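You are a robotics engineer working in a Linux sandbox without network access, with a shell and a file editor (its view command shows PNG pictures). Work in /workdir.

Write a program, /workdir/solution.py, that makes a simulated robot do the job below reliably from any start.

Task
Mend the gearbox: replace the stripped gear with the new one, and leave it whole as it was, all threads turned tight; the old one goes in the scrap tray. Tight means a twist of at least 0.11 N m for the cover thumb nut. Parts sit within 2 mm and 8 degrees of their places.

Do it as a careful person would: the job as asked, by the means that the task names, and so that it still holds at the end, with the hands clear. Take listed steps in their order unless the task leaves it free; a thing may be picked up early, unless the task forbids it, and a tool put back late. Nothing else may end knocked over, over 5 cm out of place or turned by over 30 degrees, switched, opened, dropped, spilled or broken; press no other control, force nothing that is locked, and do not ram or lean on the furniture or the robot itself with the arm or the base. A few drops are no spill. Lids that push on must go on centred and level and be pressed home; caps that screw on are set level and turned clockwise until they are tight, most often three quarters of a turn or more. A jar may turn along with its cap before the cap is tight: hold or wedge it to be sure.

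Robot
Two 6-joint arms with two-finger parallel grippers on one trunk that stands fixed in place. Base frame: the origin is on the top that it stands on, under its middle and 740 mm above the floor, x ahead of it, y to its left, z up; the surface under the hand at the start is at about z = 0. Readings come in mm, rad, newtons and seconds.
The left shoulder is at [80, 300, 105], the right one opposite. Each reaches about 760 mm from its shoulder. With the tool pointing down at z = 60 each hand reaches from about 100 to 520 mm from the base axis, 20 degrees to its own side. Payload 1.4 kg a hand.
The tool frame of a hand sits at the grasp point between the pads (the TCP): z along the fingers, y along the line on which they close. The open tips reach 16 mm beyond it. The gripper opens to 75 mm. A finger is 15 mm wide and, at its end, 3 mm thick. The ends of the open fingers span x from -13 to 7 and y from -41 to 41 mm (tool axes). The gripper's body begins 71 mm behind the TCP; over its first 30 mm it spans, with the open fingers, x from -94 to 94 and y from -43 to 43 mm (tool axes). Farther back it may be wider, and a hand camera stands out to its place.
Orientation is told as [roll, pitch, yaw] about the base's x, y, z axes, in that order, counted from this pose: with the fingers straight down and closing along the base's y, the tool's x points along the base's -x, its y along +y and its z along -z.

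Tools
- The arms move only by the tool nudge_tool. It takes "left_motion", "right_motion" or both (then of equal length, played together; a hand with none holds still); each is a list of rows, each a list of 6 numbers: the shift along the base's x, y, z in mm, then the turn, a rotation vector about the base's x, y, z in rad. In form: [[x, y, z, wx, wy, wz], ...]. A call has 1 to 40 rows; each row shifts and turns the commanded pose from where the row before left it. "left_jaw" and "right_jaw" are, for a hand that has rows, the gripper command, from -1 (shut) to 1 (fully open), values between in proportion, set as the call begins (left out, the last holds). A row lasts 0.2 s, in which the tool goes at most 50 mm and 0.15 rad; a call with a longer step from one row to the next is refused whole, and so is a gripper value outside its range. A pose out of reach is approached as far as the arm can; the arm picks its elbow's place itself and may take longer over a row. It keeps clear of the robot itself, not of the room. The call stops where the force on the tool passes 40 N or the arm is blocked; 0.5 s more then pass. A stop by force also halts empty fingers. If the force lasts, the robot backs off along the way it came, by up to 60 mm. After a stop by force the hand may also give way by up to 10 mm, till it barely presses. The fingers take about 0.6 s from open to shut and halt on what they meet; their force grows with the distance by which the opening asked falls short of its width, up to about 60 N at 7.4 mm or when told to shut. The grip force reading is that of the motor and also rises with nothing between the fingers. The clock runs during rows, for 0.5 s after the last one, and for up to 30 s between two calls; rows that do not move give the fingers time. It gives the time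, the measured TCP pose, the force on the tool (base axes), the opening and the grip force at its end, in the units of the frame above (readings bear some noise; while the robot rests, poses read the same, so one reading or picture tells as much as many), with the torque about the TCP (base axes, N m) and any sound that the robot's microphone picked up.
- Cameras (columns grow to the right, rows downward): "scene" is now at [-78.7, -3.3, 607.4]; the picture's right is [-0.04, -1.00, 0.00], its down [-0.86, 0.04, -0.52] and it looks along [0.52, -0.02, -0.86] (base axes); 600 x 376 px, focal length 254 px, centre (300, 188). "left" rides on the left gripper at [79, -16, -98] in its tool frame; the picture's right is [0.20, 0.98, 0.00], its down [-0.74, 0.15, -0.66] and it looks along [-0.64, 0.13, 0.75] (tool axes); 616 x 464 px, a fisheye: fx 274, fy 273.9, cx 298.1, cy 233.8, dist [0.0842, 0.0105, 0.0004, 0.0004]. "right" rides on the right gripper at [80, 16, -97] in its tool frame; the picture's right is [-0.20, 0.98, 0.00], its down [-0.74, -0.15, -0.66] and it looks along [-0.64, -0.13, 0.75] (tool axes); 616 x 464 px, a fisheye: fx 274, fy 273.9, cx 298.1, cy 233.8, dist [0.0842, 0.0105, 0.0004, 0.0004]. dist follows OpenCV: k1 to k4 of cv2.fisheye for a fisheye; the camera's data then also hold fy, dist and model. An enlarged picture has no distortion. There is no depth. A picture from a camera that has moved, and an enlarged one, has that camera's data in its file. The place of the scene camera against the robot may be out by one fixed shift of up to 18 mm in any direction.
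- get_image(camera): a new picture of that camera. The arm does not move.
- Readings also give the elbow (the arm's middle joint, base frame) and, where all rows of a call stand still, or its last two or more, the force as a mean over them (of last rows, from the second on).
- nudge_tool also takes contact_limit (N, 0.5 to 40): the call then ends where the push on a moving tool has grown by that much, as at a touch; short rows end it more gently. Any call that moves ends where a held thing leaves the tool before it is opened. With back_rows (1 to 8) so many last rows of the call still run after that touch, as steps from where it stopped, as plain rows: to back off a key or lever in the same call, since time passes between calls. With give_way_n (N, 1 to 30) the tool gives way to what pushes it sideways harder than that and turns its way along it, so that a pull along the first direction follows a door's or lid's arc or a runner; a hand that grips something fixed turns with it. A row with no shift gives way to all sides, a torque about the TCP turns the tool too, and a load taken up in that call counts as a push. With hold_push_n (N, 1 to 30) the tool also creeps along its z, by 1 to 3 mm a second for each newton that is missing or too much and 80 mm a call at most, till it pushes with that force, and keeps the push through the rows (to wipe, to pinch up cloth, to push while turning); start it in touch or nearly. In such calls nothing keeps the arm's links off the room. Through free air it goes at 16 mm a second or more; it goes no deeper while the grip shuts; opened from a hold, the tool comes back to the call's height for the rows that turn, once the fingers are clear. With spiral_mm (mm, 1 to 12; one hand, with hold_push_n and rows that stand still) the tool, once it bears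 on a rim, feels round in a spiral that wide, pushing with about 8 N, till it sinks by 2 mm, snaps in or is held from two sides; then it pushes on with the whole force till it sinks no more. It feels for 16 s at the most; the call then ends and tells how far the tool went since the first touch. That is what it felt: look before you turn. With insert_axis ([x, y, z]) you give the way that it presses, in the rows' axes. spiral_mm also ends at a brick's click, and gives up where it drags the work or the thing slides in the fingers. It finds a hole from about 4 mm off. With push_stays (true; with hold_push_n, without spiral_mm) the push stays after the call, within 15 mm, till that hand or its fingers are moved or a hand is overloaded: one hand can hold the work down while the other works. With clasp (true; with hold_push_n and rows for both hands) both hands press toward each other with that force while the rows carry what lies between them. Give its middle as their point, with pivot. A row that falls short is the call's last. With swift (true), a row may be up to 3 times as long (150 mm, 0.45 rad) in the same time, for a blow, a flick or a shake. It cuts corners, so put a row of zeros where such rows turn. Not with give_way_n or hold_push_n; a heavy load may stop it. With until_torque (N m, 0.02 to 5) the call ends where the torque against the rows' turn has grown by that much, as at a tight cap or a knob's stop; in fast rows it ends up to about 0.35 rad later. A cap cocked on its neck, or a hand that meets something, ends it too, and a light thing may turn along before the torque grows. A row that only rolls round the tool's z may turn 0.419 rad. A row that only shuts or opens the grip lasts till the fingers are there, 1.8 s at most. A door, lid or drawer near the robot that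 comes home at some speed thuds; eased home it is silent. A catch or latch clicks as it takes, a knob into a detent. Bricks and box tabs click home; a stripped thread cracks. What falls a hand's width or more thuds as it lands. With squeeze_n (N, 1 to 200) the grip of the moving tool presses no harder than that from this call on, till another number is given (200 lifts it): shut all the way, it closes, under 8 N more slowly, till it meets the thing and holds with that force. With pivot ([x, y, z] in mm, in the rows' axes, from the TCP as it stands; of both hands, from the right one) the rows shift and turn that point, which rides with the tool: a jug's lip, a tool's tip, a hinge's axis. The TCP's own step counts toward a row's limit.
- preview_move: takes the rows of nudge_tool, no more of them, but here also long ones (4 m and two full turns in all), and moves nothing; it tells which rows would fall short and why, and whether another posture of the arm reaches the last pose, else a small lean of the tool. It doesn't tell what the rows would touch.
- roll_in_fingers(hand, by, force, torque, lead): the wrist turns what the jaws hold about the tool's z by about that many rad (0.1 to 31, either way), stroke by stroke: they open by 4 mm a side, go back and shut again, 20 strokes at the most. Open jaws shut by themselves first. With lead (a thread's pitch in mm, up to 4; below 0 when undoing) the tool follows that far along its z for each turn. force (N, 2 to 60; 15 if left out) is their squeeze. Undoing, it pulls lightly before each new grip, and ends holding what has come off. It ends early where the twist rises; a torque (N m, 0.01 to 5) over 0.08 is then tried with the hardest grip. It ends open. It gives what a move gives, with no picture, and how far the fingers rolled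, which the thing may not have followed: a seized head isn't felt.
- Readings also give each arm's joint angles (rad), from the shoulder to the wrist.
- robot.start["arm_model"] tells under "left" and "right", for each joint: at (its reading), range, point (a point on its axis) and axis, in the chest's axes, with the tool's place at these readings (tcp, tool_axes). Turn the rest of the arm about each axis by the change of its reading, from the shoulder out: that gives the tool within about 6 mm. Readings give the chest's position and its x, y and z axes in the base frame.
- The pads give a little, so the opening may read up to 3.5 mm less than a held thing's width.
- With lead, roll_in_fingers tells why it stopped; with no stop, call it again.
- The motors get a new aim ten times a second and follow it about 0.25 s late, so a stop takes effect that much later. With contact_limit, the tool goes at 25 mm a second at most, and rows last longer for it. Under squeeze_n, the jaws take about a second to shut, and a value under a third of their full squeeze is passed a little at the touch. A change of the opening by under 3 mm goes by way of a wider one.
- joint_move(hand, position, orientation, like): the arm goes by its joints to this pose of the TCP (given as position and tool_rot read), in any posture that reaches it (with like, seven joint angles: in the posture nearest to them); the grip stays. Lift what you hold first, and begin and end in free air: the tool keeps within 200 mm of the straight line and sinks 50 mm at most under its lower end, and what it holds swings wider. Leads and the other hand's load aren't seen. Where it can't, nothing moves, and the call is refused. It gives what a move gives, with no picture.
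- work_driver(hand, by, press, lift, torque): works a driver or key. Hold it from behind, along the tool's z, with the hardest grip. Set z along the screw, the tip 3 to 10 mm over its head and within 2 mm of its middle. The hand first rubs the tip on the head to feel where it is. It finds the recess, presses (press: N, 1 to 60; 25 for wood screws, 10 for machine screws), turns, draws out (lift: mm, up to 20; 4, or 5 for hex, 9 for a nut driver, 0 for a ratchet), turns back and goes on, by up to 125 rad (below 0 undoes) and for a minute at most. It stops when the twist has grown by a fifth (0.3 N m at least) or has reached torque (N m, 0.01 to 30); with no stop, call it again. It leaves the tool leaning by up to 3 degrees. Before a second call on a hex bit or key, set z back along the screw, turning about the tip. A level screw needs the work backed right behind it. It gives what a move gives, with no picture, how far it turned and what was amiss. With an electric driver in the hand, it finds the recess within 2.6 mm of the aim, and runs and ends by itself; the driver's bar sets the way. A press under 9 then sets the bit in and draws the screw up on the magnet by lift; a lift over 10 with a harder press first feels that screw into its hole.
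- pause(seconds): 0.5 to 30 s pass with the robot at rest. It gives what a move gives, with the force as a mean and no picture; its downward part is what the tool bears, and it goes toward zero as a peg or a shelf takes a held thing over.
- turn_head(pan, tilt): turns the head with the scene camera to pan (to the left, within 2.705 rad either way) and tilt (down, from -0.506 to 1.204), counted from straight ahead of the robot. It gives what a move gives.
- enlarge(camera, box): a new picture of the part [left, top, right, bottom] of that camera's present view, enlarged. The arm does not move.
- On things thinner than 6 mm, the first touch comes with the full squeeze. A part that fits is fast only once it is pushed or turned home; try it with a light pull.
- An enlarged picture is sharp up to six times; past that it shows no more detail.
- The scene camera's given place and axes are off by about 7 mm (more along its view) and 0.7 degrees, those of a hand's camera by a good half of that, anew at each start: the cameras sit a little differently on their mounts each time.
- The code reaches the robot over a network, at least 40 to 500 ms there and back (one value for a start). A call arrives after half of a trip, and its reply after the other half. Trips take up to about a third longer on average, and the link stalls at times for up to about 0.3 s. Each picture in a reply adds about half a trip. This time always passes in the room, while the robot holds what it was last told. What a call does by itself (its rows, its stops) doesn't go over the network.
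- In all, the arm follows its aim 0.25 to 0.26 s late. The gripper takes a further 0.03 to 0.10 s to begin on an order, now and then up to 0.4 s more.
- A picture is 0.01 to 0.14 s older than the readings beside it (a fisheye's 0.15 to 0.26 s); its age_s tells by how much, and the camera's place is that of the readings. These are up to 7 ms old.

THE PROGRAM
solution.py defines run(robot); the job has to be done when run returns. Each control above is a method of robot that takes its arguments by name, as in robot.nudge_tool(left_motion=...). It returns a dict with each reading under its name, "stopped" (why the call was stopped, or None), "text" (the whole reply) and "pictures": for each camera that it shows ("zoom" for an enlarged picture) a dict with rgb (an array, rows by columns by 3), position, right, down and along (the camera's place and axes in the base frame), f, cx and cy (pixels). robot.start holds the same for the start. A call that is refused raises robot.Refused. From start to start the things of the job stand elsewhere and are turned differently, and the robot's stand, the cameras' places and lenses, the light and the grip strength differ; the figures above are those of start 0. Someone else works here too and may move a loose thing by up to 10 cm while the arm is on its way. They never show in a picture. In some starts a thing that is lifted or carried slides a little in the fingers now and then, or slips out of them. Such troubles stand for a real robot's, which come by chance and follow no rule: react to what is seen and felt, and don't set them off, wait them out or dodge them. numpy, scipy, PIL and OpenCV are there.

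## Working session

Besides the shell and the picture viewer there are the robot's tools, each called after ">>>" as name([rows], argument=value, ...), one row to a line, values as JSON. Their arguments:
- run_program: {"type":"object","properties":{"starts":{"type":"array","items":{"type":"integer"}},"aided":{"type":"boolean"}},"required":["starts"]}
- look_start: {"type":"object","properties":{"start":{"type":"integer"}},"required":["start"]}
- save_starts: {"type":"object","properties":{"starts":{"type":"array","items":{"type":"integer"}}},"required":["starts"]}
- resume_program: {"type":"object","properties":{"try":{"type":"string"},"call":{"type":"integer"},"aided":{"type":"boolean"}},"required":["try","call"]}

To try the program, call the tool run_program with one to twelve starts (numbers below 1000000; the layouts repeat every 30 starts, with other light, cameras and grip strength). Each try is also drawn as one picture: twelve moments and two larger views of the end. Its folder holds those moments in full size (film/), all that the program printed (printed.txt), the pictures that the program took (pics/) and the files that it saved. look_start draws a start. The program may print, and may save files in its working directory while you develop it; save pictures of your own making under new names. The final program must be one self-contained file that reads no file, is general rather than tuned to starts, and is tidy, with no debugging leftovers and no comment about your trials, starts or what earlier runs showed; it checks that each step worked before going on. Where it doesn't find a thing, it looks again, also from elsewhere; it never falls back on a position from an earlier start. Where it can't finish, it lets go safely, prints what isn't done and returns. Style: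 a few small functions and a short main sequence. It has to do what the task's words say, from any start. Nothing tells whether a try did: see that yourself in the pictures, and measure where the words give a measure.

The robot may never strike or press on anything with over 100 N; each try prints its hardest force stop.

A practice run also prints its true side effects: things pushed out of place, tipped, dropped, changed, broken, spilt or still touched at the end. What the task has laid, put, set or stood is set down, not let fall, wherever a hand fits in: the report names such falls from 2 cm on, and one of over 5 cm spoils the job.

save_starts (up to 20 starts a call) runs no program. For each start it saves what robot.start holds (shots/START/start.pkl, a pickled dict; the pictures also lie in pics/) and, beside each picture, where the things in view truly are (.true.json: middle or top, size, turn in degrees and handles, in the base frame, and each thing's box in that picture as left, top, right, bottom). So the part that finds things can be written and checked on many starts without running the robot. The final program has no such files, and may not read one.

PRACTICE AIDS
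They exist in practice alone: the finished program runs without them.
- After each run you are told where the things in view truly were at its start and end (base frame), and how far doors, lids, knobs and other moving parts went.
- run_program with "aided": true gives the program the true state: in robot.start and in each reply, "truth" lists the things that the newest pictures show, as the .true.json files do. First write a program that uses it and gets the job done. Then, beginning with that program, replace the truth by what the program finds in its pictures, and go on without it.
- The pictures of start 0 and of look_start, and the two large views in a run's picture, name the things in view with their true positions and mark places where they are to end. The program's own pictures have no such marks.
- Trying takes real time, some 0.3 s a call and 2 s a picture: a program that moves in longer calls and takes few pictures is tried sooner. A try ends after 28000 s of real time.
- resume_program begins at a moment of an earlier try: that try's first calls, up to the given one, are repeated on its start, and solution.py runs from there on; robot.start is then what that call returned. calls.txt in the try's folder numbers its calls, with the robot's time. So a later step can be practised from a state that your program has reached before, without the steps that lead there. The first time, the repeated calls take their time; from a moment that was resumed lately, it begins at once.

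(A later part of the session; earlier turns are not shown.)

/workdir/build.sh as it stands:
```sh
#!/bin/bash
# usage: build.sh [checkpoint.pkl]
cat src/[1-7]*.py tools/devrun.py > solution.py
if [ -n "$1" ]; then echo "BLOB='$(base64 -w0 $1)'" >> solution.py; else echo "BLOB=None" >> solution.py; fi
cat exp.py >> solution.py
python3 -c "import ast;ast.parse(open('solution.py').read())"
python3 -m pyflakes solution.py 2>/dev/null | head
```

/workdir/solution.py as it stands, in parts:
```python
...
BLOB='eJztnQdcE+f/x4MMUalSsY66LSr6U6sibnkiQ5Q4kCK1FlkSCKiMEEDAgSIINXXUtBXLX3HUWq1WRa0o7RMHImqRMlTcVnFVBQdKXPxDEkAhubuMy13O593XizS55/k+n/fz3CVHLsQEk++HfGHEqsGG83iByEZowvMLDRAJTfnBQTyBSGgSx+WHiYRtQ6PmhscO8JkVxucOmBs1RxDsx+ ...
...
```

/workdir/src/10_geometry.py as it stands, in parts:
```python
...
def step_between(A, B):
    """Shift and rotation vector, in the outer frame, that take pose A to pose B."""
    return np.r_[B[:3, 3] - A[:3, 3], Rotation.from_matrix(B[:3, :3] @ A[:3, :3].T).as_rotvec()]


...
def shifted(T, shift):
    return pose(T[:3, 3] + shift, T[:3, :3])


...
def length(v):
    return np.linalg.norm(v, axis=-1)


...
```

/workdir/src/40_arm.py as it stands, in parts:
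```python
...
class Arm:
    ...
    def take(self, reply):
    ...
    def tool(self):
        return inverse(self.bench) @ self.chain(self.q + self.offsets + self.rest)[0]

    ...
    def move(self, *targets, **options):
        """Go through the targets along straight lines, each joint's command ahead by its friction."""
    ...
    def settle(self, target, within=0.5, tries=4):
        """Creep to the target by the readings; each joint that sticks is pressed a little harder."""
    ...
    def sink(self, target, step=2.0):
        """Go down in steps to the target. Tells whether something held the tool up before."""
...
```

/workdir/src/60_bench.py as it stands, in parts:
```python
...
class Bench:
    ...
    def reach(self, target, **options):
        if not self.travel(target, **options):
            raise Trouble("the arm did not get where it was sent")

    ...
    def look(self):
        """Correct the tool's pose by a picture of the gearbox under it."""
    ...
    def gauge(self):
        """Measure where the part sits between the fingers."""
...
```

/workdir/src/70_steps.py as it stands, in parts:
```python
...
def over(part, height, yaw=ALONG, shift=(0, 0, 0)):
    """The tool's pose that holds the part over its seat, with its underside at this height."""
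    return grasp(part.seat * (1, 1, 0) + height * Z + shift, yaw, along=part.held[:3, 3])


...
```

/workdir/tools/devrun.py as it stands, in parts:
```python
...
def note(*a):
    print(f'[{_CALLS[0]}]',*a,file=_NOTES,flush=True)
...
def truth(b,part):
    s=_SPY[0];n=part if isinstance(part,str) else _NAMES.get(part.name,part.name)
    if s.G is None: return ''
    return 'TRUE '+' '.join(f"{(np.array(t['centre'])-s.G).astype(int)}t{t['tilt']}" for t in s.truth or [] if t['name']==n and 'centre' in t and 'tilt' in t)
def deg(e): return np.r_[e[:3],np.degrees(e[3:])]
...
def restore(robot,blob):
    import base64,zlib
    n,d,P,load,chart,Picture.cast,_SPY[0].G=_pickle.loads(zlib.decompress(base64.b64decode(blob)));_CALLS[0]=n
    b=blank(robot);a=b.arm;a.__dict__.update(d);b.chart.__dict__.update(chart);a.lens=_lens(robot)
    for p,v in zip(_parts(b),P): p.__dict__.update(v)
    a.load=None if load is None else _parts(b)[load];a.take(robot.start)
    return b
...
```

```bash
cd /workdir && cat src/60_bench.py
```

```text
# ---------------------------------------------------------------- the work on the bench

CRUISE = 112.0                                  # the height of the fingertips on the way
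MOST_LEAN = np.radians(35)
STATIONS = [(0, 140), (0, -150), (-120, 20), (120, 0), (90, 220), (-110, 190), (-130, -170), (110, -190), (0, -270), (0, 290)]


class Bench:
    """The arm together with what it knows of the gearbox, the loose parts and the room around them."""

    def __init__(self, robot):
        self.arm, self.chart = Arm(robot, "right"), Chart()
        self.nuts, self.cover, self.output = [thumb_nut(stud) for stud in STUDS], gear_cover(), output_gear()
        self.old, self.new = middle_gear("stripped gear", "other", True), middle_gear("new gear", "brass", False)

    def loose_parts(self, but=None):
        parts = (*self.nuts, self.cover, self.output, self.old, self.new)
        return [part for part in parts if part.place is not None and part is not but]

    def heights(self, but=None):
        return self.chart.heights(self.cover.fitted, self.loose_parts(but))

    def clearance(self, heights, T, opening):
        return self.chart.clearance(heights, carry(T, hand_points(opening)))

    def travel(self, target, **options):
        """Go up, across and down to the target. Tells whether the tool got there."""
        arm = self.arm
        ups = [shifted(T, max(CRUISE - carry(T, PAD)[2], 0) * Z) for T in (arm.tool, target)]
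        if length(carry(arm.tool, PAD)[:2] - carry(target, PAD)[:2]) < 8 and length(step_between(*ups)[3:]) < 0.2:
            ups = []
        arm.move(*ups, shifted(target, 4 * Z), target, **options)
        arm.settle(target, 4, 2)
        return length(arm.tool[:3, 3] - target[:3, 3]) < 8

    def reach(self, target, **options):
        if not self.travel(target, **options):
            raise Trouble("the arm did not get where it was sent")

    def hidden(self, picture, by_gearbox=False):
        """The pixels that show the hand and what it holds, and the gearbox if that is asked for."""
        arm = self.arm
        mask = finger_mask(picture, inverse(arm.camera), arm.gap)
        if arm.load:
            mask |= picture.covered_by(inverse(arm.camera) @ arm.load.held, arm.load.body, grown=picture.focal[0] / 50)
        if by_gearbox:
            blocks = [corners(x, y, 0, z) for x, y, z in gearbox_blocks(self.cover.fitted)]
            mask |= picture.covered_by(inverse(arm.eye), *blocks, grown=picture.focal[0] / 130)
        return mask

    # ------------------------------------------------------------ looking

    def find_gearbox(self):
        """Find the gearbox, and from then on work in its frame."""
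        arm = self.arm
        arm.robot.nudge_tool(left_motion=[[-30, 15, 12, 0, 0, 0]] * 4)
        arm.move(shifted(arm.tool, 25 * Z), jaw=75)
        for station in [(290, -270), (290, -180), (210, -250), (350, -330), (220, -100), (250, -380)]:
            for attempt in range(3):
                arm.move(grasp((*station, 128)))
                picture = arm.picture(WIDE_VIEW)
                balance_white(picture)
                arm.calibrate(picture)
                T, share = find_gearbox(picture, arm.eye, self.hidden(picture))
                note('lock', station, round(share, 2), Picture.cast) #dbg
                if share < 0.3:
                    break
                found = arm.eye @ T
                station = found[:2, 3] - (0, 90)
                if attempt and share > 0.5 and arm.camera_fit:
                    arm.first_bench = pose(found[:3, 3] * (1, 1, 0), turn(yaw_of(found) * Z))
                    arm.sighted(inverse(arm.camera @ T))
                    return
        raise Trouble("the gearbox was not found")

    def look(self):
        """Correct the tool's pose by a picture of the gearbox under it."""
        arm = self.arm
        picture = arm.picture(WIDE_VIEW)
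        hidden, best = self.hidden(picture), (None, 0.0)
        for reaches in [(10, 6, 4, 2.5, 2, 1.5), (24, 16, 10, 6, 4, 2.5, 2, 1.5)]:
            fit = fit_outline(picture, inverse(arm.eye), lambda eye: gearbox_outline(eye, self.cover.fitted),
                              np.repeat([0.3, 0.0015], 3) * reaches[0], reaches, hidden)
            best = max(best, fit, key=lambda f: f[1])
            if best[1] > 0.6:
                break
        before = arm.tool #dbg
        if best[1] > 0.4:
            arm.sighted(inverse(arm.camera @ best[0]))
        note('look', round(best[1], 2), deg(step_between(before, arm.tool))) #dbg
        return best[1] > 0.4

    def survey(self, picture=None):
        """Enter the present view in the chart."""
        arm = self.arm
        picture = picture or arm.picture()
        known = picture.covered_by(inverse(arm.eye), *[carry(p.place, p.body) for p in self.loose_parts()], grown=4)
        self.chart.enter(picture, arm.eye, self.hidden(picture, True), known)
        return picture

    def viewpoints(self, point):
        """Poses of the tool from which the camera sees a point of the bench at about 45 degrees."""
        point, heights = np.r_[point[:2], 0], self.heights()
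        for lean, yaw in product(np.radians([0, 20]), np.radians([90, 45, 0, 135, -45, 180, -90])):
            T = grasp(point + turn(yaw * Z) @ (-125, 0, CRUISE), yaw, lean)
            blocked = behind_box(point[None], (T @ self.arm.camera)[:3, 3], np.array([-32, -62, 30]), np.array([32, 62, 100]))
            if not blocked[0] and self.clearance(heights, T, 75) > 10 and self.arm.margin(T) > 0.03:
                yield T

    def view_from(self, T):
        self.travel(T, jaw=None if self.arm.load else 75)
        return self.survey()

    def sweep(self, first):
        """Look at the bench around `first`, then all over it, and then once more from other sides."""
        points = ([] if first is None else [first]) + STATIONS
        for side in (0, 1):
            for point in points:
                for T in islice(self.viewpoints(point), side, side + 1):
                    yield self.view_from(T)

    def candidates(self, part, picture):
        """The points of the bench at which something of the part's colour and size shows."""
        eye, hidden, points = self.arm.eye, self.hidden(picture, True), []
        mask = colour_of(part, picture) & ~hidden
        for pixel, area in blobs(cv2.dilate(mask.astype(np.uint8), np.ones((3, 3))), 30):
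            point = on_level(picture, eye, pixel, part.hull[:, 2].mean())
            size = np.sqrt(area / np.pi) * length(point - eye[:3, 3]) / picture.focal[0] / part.radius
            around = picture.pixel(carry(inverse(eye), circle(point, 1.5 * part.radius + 8, DARK)[:, :3]))
            on_mat = picture.sample(around, picture.coloured("mat") | hidden).mean() > 0.55
            taken = any(length(other.place[:2, 3] - point[:2]) < other.radius + 4 and other.colour == part.colour
                        for other in self.loose_parts(part) if other.round)
            if 0.45 < size < 1.7 and on_mat and not taken and length(point - eye[:3, 3]) < 480:
                points.append(point)
        return points

    def identify(self, part, point):
        """Fit the part, in every way that it can lie, to a close-up of a point. Returns its pose and the misfit."""
        picture = self.arm.close_up(point, part.radius + 20)
        eye, hidden = self.arm.eye, self.hidden(picture, True)
        fits = [match(part, picture, eye, guess, (6, 6, 4, 0.05, 0.05, 0.3), hidden) for guess in stances(part, point)]
        place, misfit = min(fits, key=lambda fit: fit[1]) #dbg
        note('identify', part.name, place[:3, 3], np.degrees(tilt_of(place)).round(), round(misfit, 2), np.sort([f[1] for f in fits])[1:4], truth(self, part)) #dbg
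        return min(fits, key=lambda fit: fit[1])

    def inspect(self, part, point):
        """See from the side whether the part lies near this point, and how."""
        for T in islice(self.viewpoints(point), 2):
            wide = self.view_from(T)
            for found in [p for p in self.candidates(part, wide) if length(p - point) < 30]:
                place, misfit = self.identify(part, found)
                if misfit < 0.5:
                    part.place = place
                    self.survey(wide)
                    return True
        return False

    def find(self, part, near=None):
        """Search the bench for a part, first near where it was."""
        part.place, tried = None, []
        if near is not None and self.inspect(part, near):
            return
        for picture in self.sweep(near):
            points = [p for p in self.candidates(part, picture) if all(length(p - other) > 15 for other in tried)]
            for misfit, point in sorted([(self.identify(part, p)[1], p) for p in points], key=lambda fit: fit[0]):
                if misfit < 0.7:
                    tried.append(point)
                    if self.inspect(part, point):
                        return
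        raise Trouble(f"the {part.name} was not found")

    def gauge(self):
        """Measure where the part sits between the fingers."""
        arm, part = self.arm, self.arm.load
        picture = arm.close_up(carry(arm.tool @ part.held, part.mark[0] if part.mark else 5 * Z), 22)
        before = part.held #dbg
        if part.mark:
            shift, likeness = find_mark(picture, inverse(arm.camera) @ part.held, part.mark, 6)
            part.held = part.held @ pose(shift * (likeness > 0.7))
        else:
            hidden = finger_mask(picture, inverse(arm.camera), arm.gap)
            near = picture.covered_by(inverse(arm.camera) @ part.held, part.hull, grown=picture.focal[0] / 30)
            mask = binary_opening(picture.coloured(part.colour) & near & ~hidden, np.ones((3, 3)))
            held, misfit = fit_hull(picture, arm.camera, mask, part.held, part.hull, (3, 1, 0.3, 0.005, 0.02, 0.001), hidden)
            part.held = held if misfit < 0.8 else part.held
            likeness = misfit #dbg
        note('gauge', part.held[:3, 3], 'by', deg(step_between(before, part.held)), round(likeness, 2), 'at', (arm.tool @ part.held)[:3, 3], truth(self, part)) #dbg

    # ------------------------------------------------------------ picking up and setting down

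    def grip_on(self, part, yaw, lean):
        """The tool's pose on a part that lies on the bench, the width there and the height of what is under the tips."""
        if tilt_of(part.place) < 0.4:
            return grasp(carry(part.place, (part.neck + 4) * Z), yaw, lean, PAD - 4 * Z), part.width, part.place[2, 3] + part.ledge
        floor = carry(part.place, part.body)[:, 2].min()
        return grasp(carry(part.place, part.waist[0] * Z), yaw, lean, PAD - 4.5 * Z), part.waist[1], floor

    def choose_grip(self, part):
        """The yaw and lean of the best grip: clear, within reach, and such that the part can be set down upright."""
        axis, heights, choices = part.place[:3, 2], self.heights(part), []
        if not part.round:
            yaws = [yaw_of(part.place) + ALONG]
        elif length(axis[:2]) > 0.4:
            yaws = np.arctan2(axis[1], axis[0]) + np.array([0, np.pi])
        else:
            yaws = np.arange(24) * np.pi / 12
        for yaw, lean in product(yaws, MOST_LEAN * np.linspace(-1, 1, 7)):
            T, width, _ = self.grip_on(part, yaw, lean)
            askew = abs(righting_lean(inverse(T) @ part.place)) if tilt_of(part.place) > 0.4 else 0.2 * abs(lean)
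            cramped = max(6 - self.clearance(heights, T, width + 11), 0)
            choices.append((20 * askew + cramped + (lean != 0) + 0.1 * abs(wrapped(yaw - ALONG)), yaw, lean, T))
        best, least = None, np.inf
        for cost, yaw, lean, T in sorted(choices, key=lambda choice: choice[0]):
            margin = self.arm.margin(T, shifted(T, 40 * Z)) if cost < least else 0
            if margin > 0.05 and cost + 15 * max(0.3 - margin, 0) < least:
                best, least = (yaw, lean), cost + 15 * max(0.3 - margin, 0)
                info = margin, self.clearance(heights, T, width + 11) #dbg
        if best is None:
            raise Trouble(f"the {part.name} is out of reach")
        note('grip', round(least, 1), np.degrees(best), np.array(info)) #dbg
        return best

    def close_on(self, part, place, width):
        """Shut the fingers on a part at this place."""
        arm = self.arm
        arm.jaws(0, 20 if part.round else 30, rest=2)
        note('closed', arm.gap, width) #dbg
        if abs(arm.gap - width) > 2.5:
            arm.jaws(width + 11)
            raise Trouble(f"the fingers missed the {part.name}")
        held = inverse(arm.tool) @ place
        part.held, part.gap, part.place, arm.load = shifted(held, -held[1, 3] * Y), arm.gap, None, part

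    def hover(self, part, yaw, lean):
        """Go over a part and correct its place by a close look. Tells whether it is there."""
        arm = self.arm
        T, width, _ = self.grip_on(part, yaw, lean)
        self.reach(shifted(T, (carry(part.place, part.body)[:, 2].max() + 24 - carry(T, PAD)[2]) * Z), jaw=max(width + 11, 45))
        picture = arm.close_up(carry(part.place, part.hull.mean(0)), part.radius + 15)
        place, misfit = match(part, picture, arm.eye, part.place, (5, 5, 4, 0.02, 0.02, 0.1), self.hidden(picture, True))
        note('hover', part.name, place[:3, 3], 'by', deg(step_between(part.place, place)), round(misfit, 2), truth(self, part)) #dbg
        if misfit < 0.7:
            part.place = place if tilt_of(place) > 0.4 else pose(place[:3, 3], turn(yaw_of(place) * Z))
        return misfit < 0.7

    def pick(self, part):
        """Take a part from the bench, however it lies. The fingertips feel for its height."""
        arm = self.arm
        if part.place is None:
            self.find(part)
        for again in (True, True, False):
            yaw, lean = self.choose_grip(part)
            if self.hover(part, yaw, lean):
                break
            if not again:
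                raise Trouble(f"the {part.name} was not where it had been seen")
            self.find(part, part.place[:3, 3])
        yaw = yaw if part.round else yaw_of(part.place) + ALONG
        eye, (T, width, floor) = arm.eye[:3, 3], self.grip_on(part, yaw, lean)
        touch = shifted(T, (floor - carry(T, hand_points(0))[:, 2].min()) * Z)
        arm.move(shifted(touch, (part.body[:, 2].max() + 8) * Z), jaw=width + 11)
        arm.settle(shifted(touch, (part.body[:, 2].max() + 5) * Z), 1.0, 2)
        arm.move(shifted(touch, 3 * Z), pace=8)
        felt = arm.sink(shifted(touch, -14 * Z))
        higher = arm.tool[2, 3] - touch[2, 3]
        note('touch', felt, round(higher, 2), arm.force) #dbg
        if not felt or higher > 7:
            raise Trouble(f"the fingertips did not find the bench beside the {part.name}")
        sight = part.place[:3, 3] - eye
        part.place = shifted(part.place, sight * higher / sight[2])
        T = self.grip_on(part, yaw, lean)[0]
        arm.move(shifted(T, max(arm.tool[2, 3] + 1 - T[2, 3], 0) * Z))
        self.close_on(part, part.place, width)
        arm.move(shifted(arm.tool, 25 * Z), pace=8)

    def fetch(self, part):
        """Take a part so that it stands upright in the upright hand, setting it down in between if need be."""
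        for _ in range(5):
            if self.arm.load is part and abs(righting_lean(part.held)) < 0.15:
                return
            if self.arm.load is part:
                self.park(part)
            self.pick(part)
        raise Trouble(f"the {part.name} could not be stood upright")

    def release_at(self, part, point, yaw):
        """The tool's pose that sets the held part down over a point, as upright as the hand can."""
        T = grasp(point, yaw, np.clip(righting_lean(part.held), -MOST_LEAN, MOST_LEAN), part.held[:3, 3])
        lowest = min(carry(T @ part.held, part.body)[:, 2].min(), carry(T, hand_points(0))[:, 2].min())
        return shifted(T, (point[2] - lowest) * Z)

    def park(self, part):
        """Set the held part down on a free spot near the gearbox."""
        arm, heights = self.arm, self.heights()
        room = self.chart.CELL * distance_transform_edt(heights == 0)
        spots = self.chart.cells[::2, ::2][room[::2, ::2] > part.radius + (26 if part.round else 16)]
        for yaw in np.radians([90, 45, 0, -45, 135]):
            for spot in sorted(spots, key=lambda s: length(s * (1, 0.8, 0) + (15, 10, 0)))[:400]:
                T = self.release_at(part, spot, yaw)
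                if self.clearance(heights, T, 45) > 8 and arm.margin(T, shifted(T, 60 * Z), grasp(spot + 40 * Z)) > 0.17:
                    return self.set_down(part, T)
        raise Trouble(f"there is no room for the {part.name}")

    def set_down(self, part, T):
        """Lower the held part until it stands, and let go."""
        arm = self.arm
        self.reach(shifted(T, 7 * Z))
        felt = arm.sink(shifted(T, -16 * Z), 2.5)
        note('set down', part.name, felt, (arm.tool @ part.held)[:3, 3], arm.force) #dbg
        place, stands = arm.tool @ part.held, tilt_of(arm.tool @ part.held) < 0.4
        self.let_go()
        arm.move(shifted(arm.tool, 30 * Z), pace=10)
        if stands:
            part.place = pose(place[:3, 3], turn(yaw_of(place) * Z))
        else:
            self.find(part, place[:3, 3])

    def let_go(self):
        arm = self.arm
        arm.load = None
        arm.move(arm.tool, jaw=arm.gap + 11, rest=3, free=False)


def righting_lean(held):
    """The lean of the tool at which a part, held like this, stands upright."""
    return -np.arctan2(held[0, 2], -held[2, 2])
```

```bash
cd /workdir && cat tools/exp_full.py; echo -------; cat exp.py; echo -------; cat tools/devrun.py; echo ------; cat tools/m.py; cat tools/t.py; cat tools/dev.py
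```

```text
def screw_test(b,nut):
    a=b.arm;start,end=stroke_ends(a,nut)
    line_up(b,nut,end);checkpoint(b,'nut over stud')
    for attempt in range(4):
        a.sink(over(nut,76,end));state(a,'sunk');b.look();b.gauge()
        h=(a.tool@nut.held)[2,3]
        a.move(*arc(nut.seat*(1,1,0)+(h-3)*Z,end,start,0,nut.held[:3,3]),free=False);state(a,'turned');note((a.tool@nut.held)[:3,3])
        before=a.tool;a.move(shifted(before,7*Z),free=False);state(a,'pulled')
        if a.tool[2,3]-before[2,3]<3.5: break
        line_up(b,nut,end)
    else: raise Trouble('no thread')
    a.load=None;point=nut.seat+8*Z
    for stroke in range(16):
        a.move(grasp(point,start),*arc(point,start,end),jaw=27,first=2,swift=True)
        if stroke%3==0: b.look()
        a.settle(grasp(point,end),1.0,2)
        if stroke==7: checkpoint(b,'nut nearly down')
        a.move(*arc(point,end,start,-.4),jaw=0,squeeze=20,first=5,free=False,until_torque=.15);state(a,f'stroke {stroke}')
        if a.reply['stopped']: note(a.reply['text'][:300]);break
        point[2]=max(point[2]-.3,86.5)
    a.move(a.tool,jaw=27,rest=3);a.move(shifted(a.tool,25*Z));nut.fitted=True
@guarded
def run(robot):
    note('real',_time.strftime('%H:%M:%S'))
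    b=Bench(robot);a=b.arm;b.find_gearbox();b.survey()
    for yaw in (0.3,ALONG):
        b.travel(grasp((0,0,CRUISE),yaw));b.look();b.survey()
    for nut in b.nuts: unscrew(b,nut);b.park(nut);checkpoint(b,'nut parked')
    for p in (b.cover,b.output): lift_off(b,p);b.park(p);checkpoint(b,p.name+' parked')
    lift_off(b,b.old);scrap(b,b.old);checkpoint(b,'scrapped')
    for p in (b.new,b.output,b.cover):
        b.fetch(p);checkpoint(b,p.name+' held');seat(b,p);b.look();checkpoint(b,p.name+' seated')
    for nut in b.nuts: b.fetch(nut);screw_test(b,nut)
-------
def servo(b,T,n=5):
    a=b.arm
    for i in range(n):
        a.settle(T,0,1);b.look();e=step_between(T,a.tool);note('  err',deg(e))
        if length(e[:2])<.4 and abs(e[2])<1.2: break
@guarded
def run(robot):
    b=restore(robot,BLOB);a=b.arm;p=b.output;p.held=shifted(p.held,1.8*Z);note(a.gap,truth(b,p))
    b.reach(over(p,p.entry+7));b.look();b.gauge()
    rep=lambda tag:note(tag,(a.tool@p.held)[:3,3]-p.seat,'F',a.force)
    a.move(over(p,p.entry+3));b.look();servo(b,over(p,p.entry+3));b.gauge()
    a.sink(over(p,p.entry-7));rep('direct');b.look();b.gauge()
    for mode in ('wrist','cart'):
        a.move(over(p,p.entry+4),free=False,pace=3);b.look()
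        off=np.array([0,4.5,0]);a.move(over(p,p.entry+3,shift=off));servo(b,over(p,p.entry+3,shift=off),2)
        a.sink(over(p,p.entry-7,shift=off));rep('landed');b.look();rep('seen')
        q0=a.q.copy();J=a.chain(q0)[1];sl=J[2];T0=a.tool
        lead=-sl*2/(sl@sl)+np.array([0,1,1,0,0,0])*-np.sign(sl)*a.stick
        a.command([q0],[lead],free=False);rep('pressed')
        for d in [(2,0),(4,0),(6,0),(4,0),(2,0),(0,0),(-2,0),(-4,0),(-6,0),(-3,0),(0,0),(0,2),(0,4),(0,6),(0,3),(0,0),(0,-2),(0,-4),(0,-6),(0,-8)]:
            if mode=='wrist':
                dq=np.zeros(6);dq[3:5]=np.linalg.solve(J[:2,3:5],d)
            else: dq=a.aim(shifted(T0,(*d,0)))-q0
            a.command([q0+dq],[lead],free=False,rest=0);rep(f'{mode} {d}')
        b.look();b.gauge()
-------
# development wrapper: records replies, pictures and checkpoints
import pickle as _pickle, time as _time, traceback as _tb
np.set_printoptions(precision=2,suppress=True,linewidth=200)
_NOTES=open('notes.txt','w')
_CALLS=[0]
_SPY=[None]
def note(*a):
    print(f'[{_CALLS[0]}]',*a,file=_NOTES,flush=True)
class Spy:
    def __init__(s,robot): s._r=robot;s.start=robot.start;s.Refused=robot.Refused;s.truth=robot.start.get('truth');s.G=None;s.last=robot.start;s.seen();_SPY[0]=s
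    def seen(s):
        for t in s.truth or []:
            if t['name']=='gear cover' and s.G is None: s.G=np.array(t['centre'])*[1,1,0]
    def __getattr__(s,name):
        def call(**kw):
            r=getattr(s._r,name)(**kw);_CALLS[0]+=1
            if r.get('truth') is not None: s.truth=r['truth'];s.seen()
            std=('stopped','text','time_s','truth','pictures','chest position','chest axes','head pan, tilt','arm_model')
            ex={k:v for k,v in r.items() if k not in std and not k.startswith(('left_','right_')) and 'joints allow' not in k}
            if name=='nudge_tool' and (ex or r['stopped']): note('   !!',r['stopped'],ex)
            s.last=r
            return r
        return call
_NAMES={'thumb nut':'cover thumb nut','cover':'gear cover','output gear':'steel output gear'}
def truth(b,part):
    s=_SPY[0];n=part if isinstance(part,str) else _NAMES.get(part.name,part.name)
    if s.G is None: return ''
    return 'TRUE '+' '.join(f"{(np.array(t['centre'])-s.G).astype(int)}t{t['tilt']}" for t in s.truth or [] if t['name']==n and 'centre' in t and 'tilt' in t)
def deg(e): return np.r_[e[:3],np.degrees(e[3:])]
def state(a,tag=''):
    T=a.tool;note(tag,'t',a.reply['time_s'],'p',T[:3,3],'rpy',np.degrees(Rotation.from_matrix(T[:3,:3]@DOWN).as_euler('xyz')).round(1),'F',a.force,'T',a.torque,'gap',a.gap)
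_SHOTS=open('shots.pkl','wb')
_picture=Arm.picture
def _logged_picture(a,*args,**kw):
    p=_picture(a,*args,**kw);d=dict(list(_SPY[0].last['pictures'].values())[-1]);d['rgb']=cv2.imencode('.png',np.asarray(d['rgb'],np.uint8))[1]
    _pickle.dump(dict(call=_CALLS[0],data=d,hand=a.hand,tool=a.tool,camera=a.camera,gap=a.gap,q=a.q,bench=a.bench,truth=_SPY[0].truth,G=_SPY[0].G,cast=Picture.cast,load=a.load and (a.load.name,a.load.held)),_SHOTS);_SHOTS.flush()
    return p
Arm.picture=_logged_picture
def _parts(b): return [*b.nuts,b.cover,b.output,b.old,b.new]
def checkpoint(b,tag=''):
    import zlib
    a=b.arm;d={k:v for k,v in a.__dict__.items() if k not in('robot','lens','load','reply')}
    P=[{k:getattr(p,k) for k in('fitted','place','held','gap')} for p in _parts(b)]
    load=_parts(b).index(a.load) if a.load else None
    open(f'cp{_CALLS[0]}.pkl','wb').write(zlib.compress(_pickle.dumps((_CALLS[0],d,P,load,b.chart.__dict__,Picture.cast,_SPY[0].G))));note('CHECKPOINT',tag,'t',a.reply['time_s'],'real',_time.strftime('%H:%M:%S'))
def blank(robot):
    b=Bench.__new__(Bench);init=Arm.__init__;Arm.__init__=lambda s,r,h:None;b.__init__(robot);Arm.__init__=init
    a=b.arm;a.robot=robot;a.hand='right';a.load=None;return b
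def _lens(robot):
    return Picture(dict(rgb=np.zeros((464,616,3)),right=X,down=Y,along=Z,position=0*X,f=274.,fy=273.9,cx=298.1,cy=233.8,dist=np.array([0.0842,0.0105,0.0004,0.0004]),model='fisheye'))
def restore(robot,blob):
    import base64,zlib
    n,d,P,load,chart,Picture.cast,_SPY[0].G=_pickle.loads(zlib.decompress(base64.b64decode(blob)));_CALLS[0]=n
    b=blank(robot);a=b.arm;a.__dict__.update(d);b.chart.__dict__.update(chart);a.lens=_lens(robot)
    for p,v in zip(_parts(b),P): p.__dict__.update(v)
    a.load=None if load is None else _parts(b)[load];a.take(robot.start)
    return b
_TAKES=open('takes.pkl','wb')
_command=Arm.command
def _logged_command(a,*args,**kw):
    try: return _command(a,*args,**kw)
    finally: _pickle.dump(dict(call=_CALLS[0],t=a.reply['time_s'],q=a.q,lead=a.lead,F=a.force,T=a.torque,J=a.chain(a.q)[1],tool=a.tool,gap=a.gap,stopped=a.reply['stopped'],goal=args[0][-1],wanted=args[1][-1],stick=a.stick,free=kw.get('free',True)),_TAKES);_TAKES.flush()
Arm.command=_logged_command
def guarded(f):
    def run(robot):
        try: f(Spy(robot))
        except Exception: note(_tb.format_exc()[-900:])
        note('END t',_SPY[0].last.get('time_s'),'real',_time.strftime('%H:%M:%S'))
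    return run
------
import sys;sys.path.insert(0,'/workdir/tools')
from dev import *
S=shots(sys.argv[1]);idx=[int(i) for i in sys.argv[4:]] or range(len(S));sc=float(sys.argv[3])
print(len(S),[s['call'] for s in S])
grid([label(cv2.resize(S[i]['data']['rgb'][...,::-1],None,fx=sc,fy=sc,interpolation=cv2.INTER_AREA if sc<1 else cv2.INTER_CUBIC),f"{i}:{S[i]['call']}") for i in idx],int(sys.argv[2]))
import sys;sys.path.insert(0,'/workdir/tools')
from dev import *
lo,hi=int(sys.argv[2]),int(sys.argv[3]);last=None
np.set_printoptions(formatter={'float':lambda v:f'{v:5.2f}'})
for t in takes(sys.argv[1]):
    if lo<=t['call']<=hi and last:
        print(t['call'],f"{t['t']-last['t']:.1f}s",t['tool'][:3,3],'dq',np.degrees(t['q']-last['q'])[:5],'miss',np.degrees(t['goal']-t['q'])[:5],'lead',np.degrees(t['lead'])[:5]);st=t['stick']
    last=t
print(np.degrees(st))
import glob, json, pickle, os, sys
import numpy as np, cv2
np.set_printoptions(precision=2,suppress=True,linewidth=220)
def load_src(g, upto='99'):
    for f in sorted(glob.glob('/workdir/src/*.py')):
        if os.path.basename(f)[:2]<=upto: exec(compile(open(f).read(),f,'exec'),g)
def loadpic(png):
    d=json.load(open(png[:-4]+'.json'));d['rgb']=cv2.imread(png)[...,::-1].copy();return d
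def draw(pic,uvs,scale=2,crop=None):
    im=cv2.resize(pic.rgb[...,::-1].astype(np.uint8),None,fx=scale,fy=scale,interpolation=cv2.INTER_CUBIC)
    cols=[(0,0,255),(255,0,255),(0,255,255),(255,255,0),(0,255,0)]
    for k,uv in enumerate(uvs):
        for p in (np.asarray(uv).reshape(-1,2)+.5)*scale-.5:
            if np.all(np.abs(p)<1e4): cv2.circle(im,(int(p[0]*16),int(p[1]*16)),16,cols[k%5],-1,cv2.LINE_AA,4)
    if crop is not None: im=im[int(crop[1]*scale):int(crop[3]*scale),int(crop[0]*scale):int(crop[2]*scale)]
    return im
def grid(ims,cols,out='/workdir/view/a.png'):
    h=max(i.shape[0] for i in ims);w=max(i.shape[1] for i in ims);rows=(len(ims)+cols-1)//cols
    m=np.zeros((h*rows,w*min(cols,len(ims)),3),np.uint8)
    for k,i in enumerate(ims): m[k//cols*h:k//cols*h+i.shape[0],k%cols*w:k%cols*w+i.shape[1]]=i
    cv2.imwrite(out,m)
def label(im,t):
    im=np.ascontiguousarray(im);cv2.putText(im,t,(4,16),0,.5,(0,0,255),1,cv2.LINE_AA);return im
def plot(series,w=280,h=220,title='',lines=False):
    im=np.full((h,w,3),255,np.uint8)
    xs=np.concatenate([np.ravel(s[0]) for s in series]);ys=np.concatenate([np.ravel(s[1]) for s in series])
    x0,x1,y0,y1=xs.min(),xs.max()+1e-9,ys.min(),ys.max()+1e-9
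    f=lambda x,y:(int(10+(x-x0)/(x1-x0)*(w-20)),int(h-20-(y-y0)/(y1-y0)*(h-45)))
    if y0<0<y1: cv2.line(im,f(x0,0),f(x1,0),(200,200,200))
    if x0<0<x1: cv2.line(im,f(0,y0),f(0,y1),(200,200,200))
    for s,c in zip(series,[(0,0,220),(220,0,0),(0,150,0),(0,0,0),(200,0,200),(0,180,220)]):
        P=[f(x,y) for x,y in zip(*s)]
        for p in P: cv2.circle(im,p,2,c,-1)
        if lines:
            for p,q in zip(P,P[1:]): cv2.line(im,p,q,c)
    cv2.putText(im,f'{title} y[{y0:.2f},{y1:.2f}]',(3,14),0,.42,(0,0,0));cv2.putText(im,f'x[{x0:.2f},{x1:.2f}]',(3,h-4),0,.42,(0,0,0))
    return im
def shots(run):
    out=[];f=open(glob.glob(f'/workdir/runs/{run}*/shots.pkl')[0],'rb')
    while True:
        try: s=pickle.load(f)
        except Exception: break
        s['data']['rgb']=cv2.imdecode(s['data']['rgb'],1);out.append(s)
    return out
def takes(run):
    out=[];f=open(glob.glob(f'/workdir/runs/{run}*/takes.pkl')[0],'rb')
    while True:
        try: out.append(pickle.load(f))
        except Exception: break
    return out
```

View /workdir/start0/pics/000_scene.png

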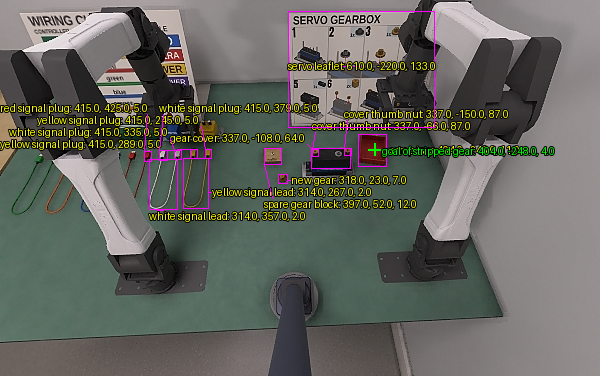

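```bash
cd /workdir && ls runs; cat runs/020*/notes.txt | cut -c1-170 | head -120; cat start0/pics/000_scene.true.json 2>/dev/null | head -c 3000
```

```text
002_start1
004_start6
005_start0
006_start0
007_start0
008_start1
008_start3
008_start4
008_start7
009_start3
009_start4
010_start0
011_start0
012_start0
013_start0
014_start0
015_start0
016_start0
017_start1
017_start16
017_start17
017_start6
018_start0
018_start21
018_start27
019_start0
020_start21
[241] 12.2 TRUE [79 -8 38]t0
[243] look 0.68 [-1.05 -0.52  0.62  0.06 -0.09  0.32]
[244] gauge [-0.34 -0.11 26.11] by [-0.76 -0.11  0.    0.    0.    0.  ] 0.97 at [ -2.15 -19.84  81.65] TRUE [ -2 -20  95]t0
[246] look 0.68 [ 0.06  1.8  -0.24 -0.02 -0.05  0.17]
[248] look 0.66 [-0.19 -0.24  0.21 -0.11  0.13 -0.04]
[248]   err [ 0.09  0.85 -0.74 -0.02 -0.01  0.1 ]
[250] look 0.68 [ 0.23  0.14 -0.43  0.04 -0.09 -0.03]
[250]   err [-0.09  0.68 -0.39 -0.03  0.02  0.07]
[252] look 0.69 [-0.23 -0.01 -0.   -0.05  0.05 -0.03]
[252]   err [ 0.3  -0.46 -0.06  0.03 -0.05 -0.07]
[254] look 0.7 [ 0.21 -0.56  0.11  0.12 -0.01 -0.03]
[254]   err [ 0.3  -0.5   0.03  0.03 -0.06 -0.1 ]
[256] look 0.76 [ 0.39 -0.66  0.45 -0.03  0.18 -0.13]
[256]   err [ 0.38 -0.54  0.48 -0.    0.12 -0.  ]
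[257] gauge [-0.34 -0.11 26.11] by [0. 0. 0. 0. 0. 0.] 0.97 at [  0.32 -20.55  77.78] TRUE [  0 -20  91]t0
[263] direct [ 0.44 -0.11  7.59] F [-1.3 -0.8  1.3]
[264] look 0.67 [-0.46 -0.26 -0.22  0.05 -0.04 -0.07]
[265] gauge [-0.34 -0.11 26.11] by [0. 0. 0. 0. 0. 0.] 0.97 at [ -0.   -20.35  66.37] TRUE [  0 -20  80]t0
[267] look 0.68 [ 0.67  0.24 -0.43 -0.02 -0.09 -0.03]
[270] look 0.7 [-0.44 -0.08  0.16 -0.11  0.09  0.15]
[270]   err [ 0.12 -0.13  1.07 -0.03 -0.02  0.17]
[275] landed [-0.03  5.15 14.36] F [ 1.3 -0.5  5.1]
[276] look 0.65 [-0.58  0.14  0.74  0.09  0.    0.22]
[276] seen [-0.61  5.33 15.1 ] F [ 1.3 -0.5  5.1]
[277] pressed [-1.12  4.98 15.07] F [-3.5 -1.   1.7]
[278] wrist (2, 0) [-1.02  5.38 15.07] F [-2.5 -2.   1.2]
[279] wrist (4, 0) [-0.56  5.1  15.09] F [-1.8 -0.2  3.6]
[280] wrist (6, 0) [-0.32  4.97 15.3 ] F [-1.   0.3  4.4]
[281] wrist (4, 0) [-0.47  4.77 15.29] F [-3.6 -1.1  1.2]
[282] wrist (2, 0) [-0.88  5.36 15.28] F [-3.6 -2.3  1.4]
[283] wrist (0, 0) [-0.92  5.08 15.27] F [-0.9 -0.1  2.5]
[284] wrist (-2, 0) [-1.36  5.39 15.36] F [-0.3 -0.8  2.8]
[285] wrist (-4, 0) [-1.81  5.18 15.44] F [0.5 0.4 2.7]
[286] wrist (-6, 0) [-2.11  5.39 15.24] F [0.5 0.2 2.2]
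[287] wrist (-3, 0) [-1.45  5.16 15.15] F [-0.1 -0.1  2.7]
[288] wrist (0, 0) [-0.94  4.77 15.16] F [-2.1 -0.8  1.2]
[289] wrist (0, 2) [-1.14  5.33 15.07] F [-2.6 -0.8  2.1]
[290] wrist (0, 4) [-1.04  5.43 14.97] F [-1.4 -0.2  2. ]
[291] wrist (0, 6) [-1.19  5.78 14.96] F [-2.4 -1.1  1.8]
[292] wrist (0, 3) [-0.97  5.43 15.06] F [1.8 0.9 3.6]
[293] wrist (0, 0) [-1.17  4.75 15.15] F [-5.4 -1.8 -0.8]
[294] wrist (0, -2) [-1.17  4.09 15.25] F [-4.2 -0.5  0.6]
[295] wrist (0, -4) [-1.03  3.49 15.25] F [-1.7 -0.7  1.1]
[296] wrist (0, -6) [ 0.42  0.75 15.47] F [-2.1  0.6  1.3]
[297] wrist (0, -8) [-0.56 -1.43 14.68] F [-2.7 -0.6  0.2]
[298] look 0.7 [ 0.84  1.17 -0.39  0.18 -0.28 -0.15]
[299] gauge [-0.34 -0.   26.11] by [-0.    0.11 -0.    0.    0.    0.  ] 0.96 at [  0.29 -20.18  73.29] TRUE [  0 -20  87]t2
[301] look 0.66 [-0.34  0.01 -0.27 -0.22  0.1   0.19]
[304] look 0.69 [-0.27 -1.6  -0.    0.06  0.15 -0.37]
[304]   err [-0.12 -1.46  0.05  0.04  0.07 -0.35]
[306] look 0.68 [ 0.22  0.35  0.04  0.02 -0.04 -0.11]
[306]   err [-0.11 -0.49  0.19  0.05  0.03 -0.17]
[310] landed [ 0.81  4.97 14.62] F [0.1 0.6 5.3]
[311] look 0.67 [-0.34  0.24  0.14  0.01 -0.09  0.16]
[311] seen [ 0.52  5.21 14.76] F [0.1 0.6 5.3]
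[312] pressed [ 0.11  5.73 14.85] F [ 1.3 -0.9  3.8]
[313] cart (2, 0) [ 0.31  5.32 14.86] F [-3.  -0.8  2.3]
[314] cart (4, 0) [ 0.52  4.88 14.76] F [-2.2 -0.3  2.3]
[315] cart (6, 0) [ 0.94  4.63 14.72] F [-3.7 -1.2  2.5]
[316] cart (4, 0) [ 0.78  5.04 14.72] F [1.3 0.8 5.2]
[317] cart (2, 0) [ 0.58  5.04 14.72] F [1.3 0.6 3.8]
[318] cart (0, 0) [ 0.48  5.04 14.72] F [2.5 2.6 5.7]
[319] cart (-2, 0) [ 0.37  5.71 14.63] F [4.7 0.5 4.4]
[320] cart (-4, 0) [ 0.07  5.69 14.65] F [4.8 1.7 5.3]
[321] cart (-6, 0) [-0.3   5.83 14.6 ] F [4.9 1.2 4.4]
[322] cart (-3, 0) [-0.34  5.78 14.59] F [ 0.9 -0.9  2.3]
[323] cart (0, 0) [-0.13  5.16 14.69] F [-2.9 -1.4  1.2]
[324] cart (0, 2) [-0.19  5.77 14.58] F [-4.6 -2.   1.8]
[325] cart (0, 4) [-0.15  6.11 14.55] F [-1.9 -3.   0.8]
[326] cart (0, 6) [-0.2   6.29 14.63] F [-2.2 -3.1  1.2]
[327] cart (0, 3) [-0.09  5.47 14.53] F [-5.9 -2.   0.6]
[328] cart (0, 0) [ 0.07  4.65 14.72] F [-1.4  0.6  1.9]
[329] cart (0, -2) [ 0.18  4.35 14.63] F [-0.7  3.   4.3]
[330] cart (0, -4) [ 0.55  4.16 14.74] F [1.6 3.2 5.4]
[331] cart (0, -6) [ 0.98  2.61 14.86] F [2.1 2.9 5. ]
[332] cart (0, -8) [ 1.14  2.36 14.89] F [2.  3.9 6.3]
[333] look 0.69 [-0.03  1.34 -0.1  -0.47 -0.11  0.21]
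[334] gauge [-0.45 -0.11 26.11] by [-0.11 -0.11  0.    0.    0.    0.  ] 0.97 at [  1.26 -16.4   73.78] TRUE [  1 -16  88]t0
[334] END t None real 18:20:51
```

```bash
cd /workdir && grep -l spiral -r tools runs/*/notes.txt runs/*/calls.txt runs/*/printed.txt 2>/dev/null; cat > exp.py <<'EOF'
def servo(b,T,n=5):
    a=b.arm
    for i in range(n):
        a.settle(T,0,1);b.look();e=step_between(T,a.tool);note('  err',deg(e))
        if length(e[:2])<.4 and abs(e[2])<1.2: break
@guarded
def run(robot):
    b=restore(robot,BLOB);a=b.arm;p=b.output;p.held=shifted(p.held,1.8*Z);note(a.gap,truth(b,p))
    b.reach(over(p,p.entry+7));b.look();b.gauge()
    rep=lambda tag:note(tag,(a.tool@p.held)[:3,3]-p.seat,'F',a.force,'t',a.reply['time_s'])
    for off,sp,push in [((0,3,0),6,4),((3,0,0),6,4),((-2,-2,0),10,4),((0,-3,0),4,4)]:
        off=np.array(off,float)
        a.move(over(p,p.entry+4),free=False,pace=3);b.look()
        a.move(over(p,p.entry+3,shift=off));servo(b,over(p,p.entry+3,shift=off),2)
        a.sink(over(p,p.entry-7,shift=off));rep('landed');b.look();rep('seen')
        r=robot.nudge_tool(right_motion=[[0.]*6]*2,hold_push_n=push,spiral_mm=sp);a.take(r);a.goal,a.lead=a.q,np.zeros(6)
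        note(r['text'][-600:]);rep('spiral');b.look();b.gauge();rep('seen')
EOF
./build.sh runs/018_start21/cp241.pkl
```

```text
tools/exp_old.py
runs/016_start0/notes.txt
```

>>> resume_program(try="018_start21", call=241, aided=true)

```text
start 21: the program ran to its end; ended at 592 s after 58 calls; force stops 0; side effects: winch output is still touched; picture: runs/021_start21/film.png
truly, at the start (base frame, mm): new gear middle [251.0, -220.0, 7.0], turned 30.0 degrees; steel output gear middle [337.0, -228.0, 73.0], turned -90.0 degrees; gear cover middle [337.0, -208.0, 64.0], turned -90.0 degrees; cover thumb nut middle [337.0, -166.0, 87.0], turned -90.0 degrees; cover thumb nut middle [337.0, -250.0, 87.0], turned -90.0 degrees; scrap tray top [280.0, -356.0, 4.0], turned -39.0 degrees; white signal plug middle [415.0, 279.0, 5.0], turned -90.0 degrees; red signal plug middle [415.0, 325.0, 5.0], turned -90.0 degrees; white signal plug middle [415.0, 235.0, 5.0], turned -90.0 degrees; white signal lead middle [314.0, 257.0, 2.0]; yellow signal plug middle [415.0, 189.0, 5.0], turned -90.0 degrees; scrap tray middle [280.0, -356.0, 11.0], turned -39.0 degrees; yellow signal plug middle [415.0, 145.0, 5.0], turned -90.0 degrees; yellow signal lead middle [314.0, 167.0, 2.0]; servo leaflet middle [590.0, -117.0, 133.0], turned -95.0 degrees; wiring chart middle [646.0, 392.0, 133.0], turned -90.0 degrees
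truly, at the end (base frame, mm): black first gear middle [337.0, -191.0, 57.0], turned -90.0 degrees; new gear middle [337.0, -209.0, 62.0], turned 30.0 degrees; steel output gear middle [340.0, -237.0, 87.0], turned -77.0 degrees; gear cover middle [281.0, -62.0, 17.0], turned -89.0 degrees; cover thumb nut middle [238.0, -273.0, 7.0], turned -97.0 degrees; cover thumb nut middle [262.0, -169.0, 7.0], turned -94.0 degrees; stripped gear middle [281.0, -355.0, 11.0], turned -72.0 degrees; scrap tray top [281.0, -356.0, 4.0], turned -39.0 degrees; scrap tray middle [281.0, -356.0, 11.0], turned -39.0 degrees; white signal lead middle [314.0, 257.0, 2.0]; red signal plug middle [415.0, 325.0, 5.0], turned -90.0 degrees; spare gear block middle [397.0, -48.0, 12.0], turned -90.0 degrees; white signal plug middle [415.0, 279.0, 5.0], turned -90.0 degrees; white signal plug middle [415.0, 235.0, 5.0], turned -90.0 degrees; yellow signal lead middle [314.0, 167.0, 2.0]; yellow signal plug middle [415.0, 189.0, 5.0], turned -90.0 degrees
```

```bash
cd /workdir && grep -v look runs/021*/notes.txt | cut -c1-260; grep -n spiral runs/016_start0/notes.txt | cut -c1-300 | head
```

```text
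[241] 12.2 TRUE [79 -8 38]t0
[244] gauge [-0.34 -0.11 26.11] by [-0.76 -0.11  0.    0.    0.    0.  ] 0.97 at [ -2.13 -19.85  81.7 ] TRUE [ -2 -20  95]t0
[249]   err [ 0.3  -1.49 -1.52 -0.1   0.39 -0.17]
[251]   err [ 0.4  -0.71 -0.1   0.02  0.08 -0.04]
[253] landed [ 4.25  4.58 17.35] F [ 1.3 -1.   0.2] t 486.0
[254] seen [ 4.4   4.65 17.75] F [ 1.3 -1.   0.2] t 486.0
[255]    !! None {'the right tool went since the first touch': [4.7, 6.0, -3.7]}
[255] _elbow: [79.8, 303.3, 367.8]
right_position: [346.0, -222.7, 94.1]
right_tool_rot: [0.037, 0.014, 1.524]
right_force: [-4.7, 3.7, 10.0]
right_mean force: [-0.76, 0.88, 7.17]
right_torque: [-0.13, 0.13, -0.14]
right_finger_gap: 12.2
right_gripper_force: 18.6
right_joint angles: [0.398, 0.197, 0.0, 1.737, 1.248, 1.569, -1.126]
right_elbow: [125.3, -272.8, 361.4]
right joints allow a turn about the tool's z of: [3.316, -0.873]
the right tool went since the first touch: [4.7, 6.0, -3.7]
chest position: [0.2, -0.0, 105.1]
chest axes: [[1.0, 0.0, 0.0001], [0.0, 1.0, -0.0001], [-0.0001, 0.0001, 1.0]]
[255] spiral [ 9.59  9.09 10.94] F [-0.76  0.88  7.17] t 504.2
[257] gauge [-4.46 -0.55 26.12] by [-4.12 -0.44  0.01  0.    0.    0.  ] 0.8 at [ 8.92 -5.56 70.1 ] TRUE [ 9 -9 85]t16
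[257] seen [ 8.92 14.44 11.1 ] F [-0.76  0.88  7.17] t 504.2
[262]   err [10.59  1.68 -4.58  0.65 -2.04  0.19]
[264]   err [ 7.37  0.43 -4.26  0.15 -1.4   0.34]
[267] landed [11.99 -2.01 -1.04] F [ 3.4  1.  -2. ] t 517.1
[268] seen [11.99 -2.01 -1.04] F [ 3.4  1.  -2. ] t 517.1
[269]    !! None {'the right tool went since the first touch': [0.4, 1.8, -4.1]}
[269] 211]
left_elbow: [79.8, 303.3, 367.8]
right_position: [349.3, -242.7, 71.6]
right_tool_rot: [-0.021, 0.042, 1.529]
right_force: [-1.3, -2.6, 4.7]
right_mean force: [0.95, 0.19, 6.6]
right_torque: [0.11, -0.05, 0.09]
right_finger_gap: 12.2
right_gripper_force: 17.2
right_joint angles: [0.361, 0.159, 0.0, 1.876, 1.103, 1.618, -1.169]
right_elbow: [117.1, -276.0, 365.8]
right joints allow a turn about the tool's z of: [3.491, -0.873]
the right tool went since the first touch: [0.4, 1.8, -4.1]
chest position: [0.2, -0.0, 105.1]
chest axes: [[1.0, 0.0, 0.0001], [0.0, 1.0, 0.0], [-0.0001, 0.0, 1.0]]
[269] spiral [ 13.67   1.8  -10.81] F [0.95 0.19 6.6 ] t 535.5
[271] gauge [-1.21 -0.76 26.11] by [ 3.25 -0.21 -0.01  0.    0.    0.  ] 0.97 at [ 13.91 -21.45  48.23] TRUE [ 14 -32  64]t2
[271] seen [ 13.91  -1.45 -10.77] F [0.95 0.19 6.6 ] t 535.5
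[276]   err [-6.63  1.83 -2.45  0.9   1.48  0.03]
[278]   err [-4.52  2.17 -4.75  0.29  1.97 -0.24]
[280] landed [-6.93 -0.95 12.43] F [-0.3  0.4  7.8] t 546.1
[281] seen [-6.93 -0.95 12.43] F [-0.3  0.4  7.8] t 546.1
[282]    !! None {'the right tool went since the first touch': [-2.0, -0.3, -0.3]}
[282] 66, -0.213]
left_elbow: [79.8, 303.3, 367.8]
right_position: [327.1, -241.8, 95.2]
right_tool_rot: [0.019, 0.044, 1.52]
right_force: [1.0, -2.3, 3.4]
right_mean force: [-0.48, 1.64, 7.38]
right_torque: [0.13, -0.07, 0.07]
right_finger_gap: 12.1
right_gripper_force: 16.7
right_joint angles: [0.382, 0.103, 0.0, 1.845, 1.23, 1.602, -1.138]
right_elbow: [104.4, -280.5, 367.1]
right joints allow a turn about the tool's z of: [3.316, -0.873]
the right tool went since the first touch: [-2.0, -0.3, -0.3]
chest position: [0.2, -0.0, 105.1]
chest axes: [[1.0, 0.0, 0.0], [0.0, 1.0, 0.0], [0.0, 0.0, 1.0]]
[282] spiral [-10.04  -1.02  12.23] F [-0.48  1.64  7.38] t 563.2
[284] gauge [-0.56 -0.33 26.11] by [ 0.65  0.43 -0.    0.    0.    0.  ] 0.97 at [-10.48 -21.67  71.23] TRUE [ -8 -30  87]t4
[284] seen [-10.48  -1.67  12.23] F [-0.48  1.64  7.38] t 563.2
[289]   err [-5.47  1.22 -2.38 -0.02  1.18 -0.24]
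[291]   err [-1.27  1.78 -0.42  0.45 -0.05 -0.08]
[295] landed [ 0.65 -0.9  12.38] F [2.1 2.4 8.7] t 573.9
[296] seen [ 0.65 -0.9  12.38] F [2.1 2.4 8.7] t 573.9
[297]    !! None {'the right tool went since the first touch': [0.9, -0.1, -0.1]}
[297] eft_elbow: [79.8, 303.3, 367.8]
right_position: [339.4, -242.0, 95.0]
right_tool_rot: [0.035, 0.033, 1.529]
right_force: [-2.6, 3.3, 7.0]
right_mean force: [-0.66, 2.51, 7.47]
right_torque: [0.06, 0.0, 0.02]
right_finger_gap: 12.1
right_gripper_force: 17.0
right_joint angles: [0.358, 0.152, 0.0, 1.789, 1.248, 1.588, -1.171]
right_elbow: [116.6, -279.9, 366.9]
right joints allow a turn about the tool's z of: [3.491, -0.873]
the right tool went since the first touch: [0.9, -0.1, -0.1]
chest position: [0.2, -0.0, 105.1]
chest axes: [[1.0, 0.0, 0.0001], [0.0, 1.0, -0.0001], [-0.0001, 0.0001, 1.0]]
[297] spiral [ 1.58 -1.5  12.17] F [-0.66  2.51  7.47] t 591.0
[299] gauge [-0.45 -0.43 26.11] by [ 0.11 -0.11 -0.    0.    0.    0.  ] 0.97 at [  2.44 -28.66  71.27] TRUE [  3 -29  87]t5
[299] seen [ 2.44 -8.66 12.27] F [-0.66  2.51  7.47] t 591.0
[299] END t None real 18:26:56
83:[440] TRIAL 1.2 1 spiral
88:[452]  spiral part [ 5.47  2.88 14.6 ] tilt [-2.2  -1.02] F [-0.45  0.83  9.26] gap 10.4 lead [0. 0. 0. 0. 0. 0.]
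95:[455] TRIAL -2 -1 spiral
100:[467]  spiral part [-1.53  0.93 14.15] tilt [-1.38 -1.  ] F [-0.59  0.51  9.3 ] gap 10.4 lead [0. 0. 0. 0. 0. 0.]
```

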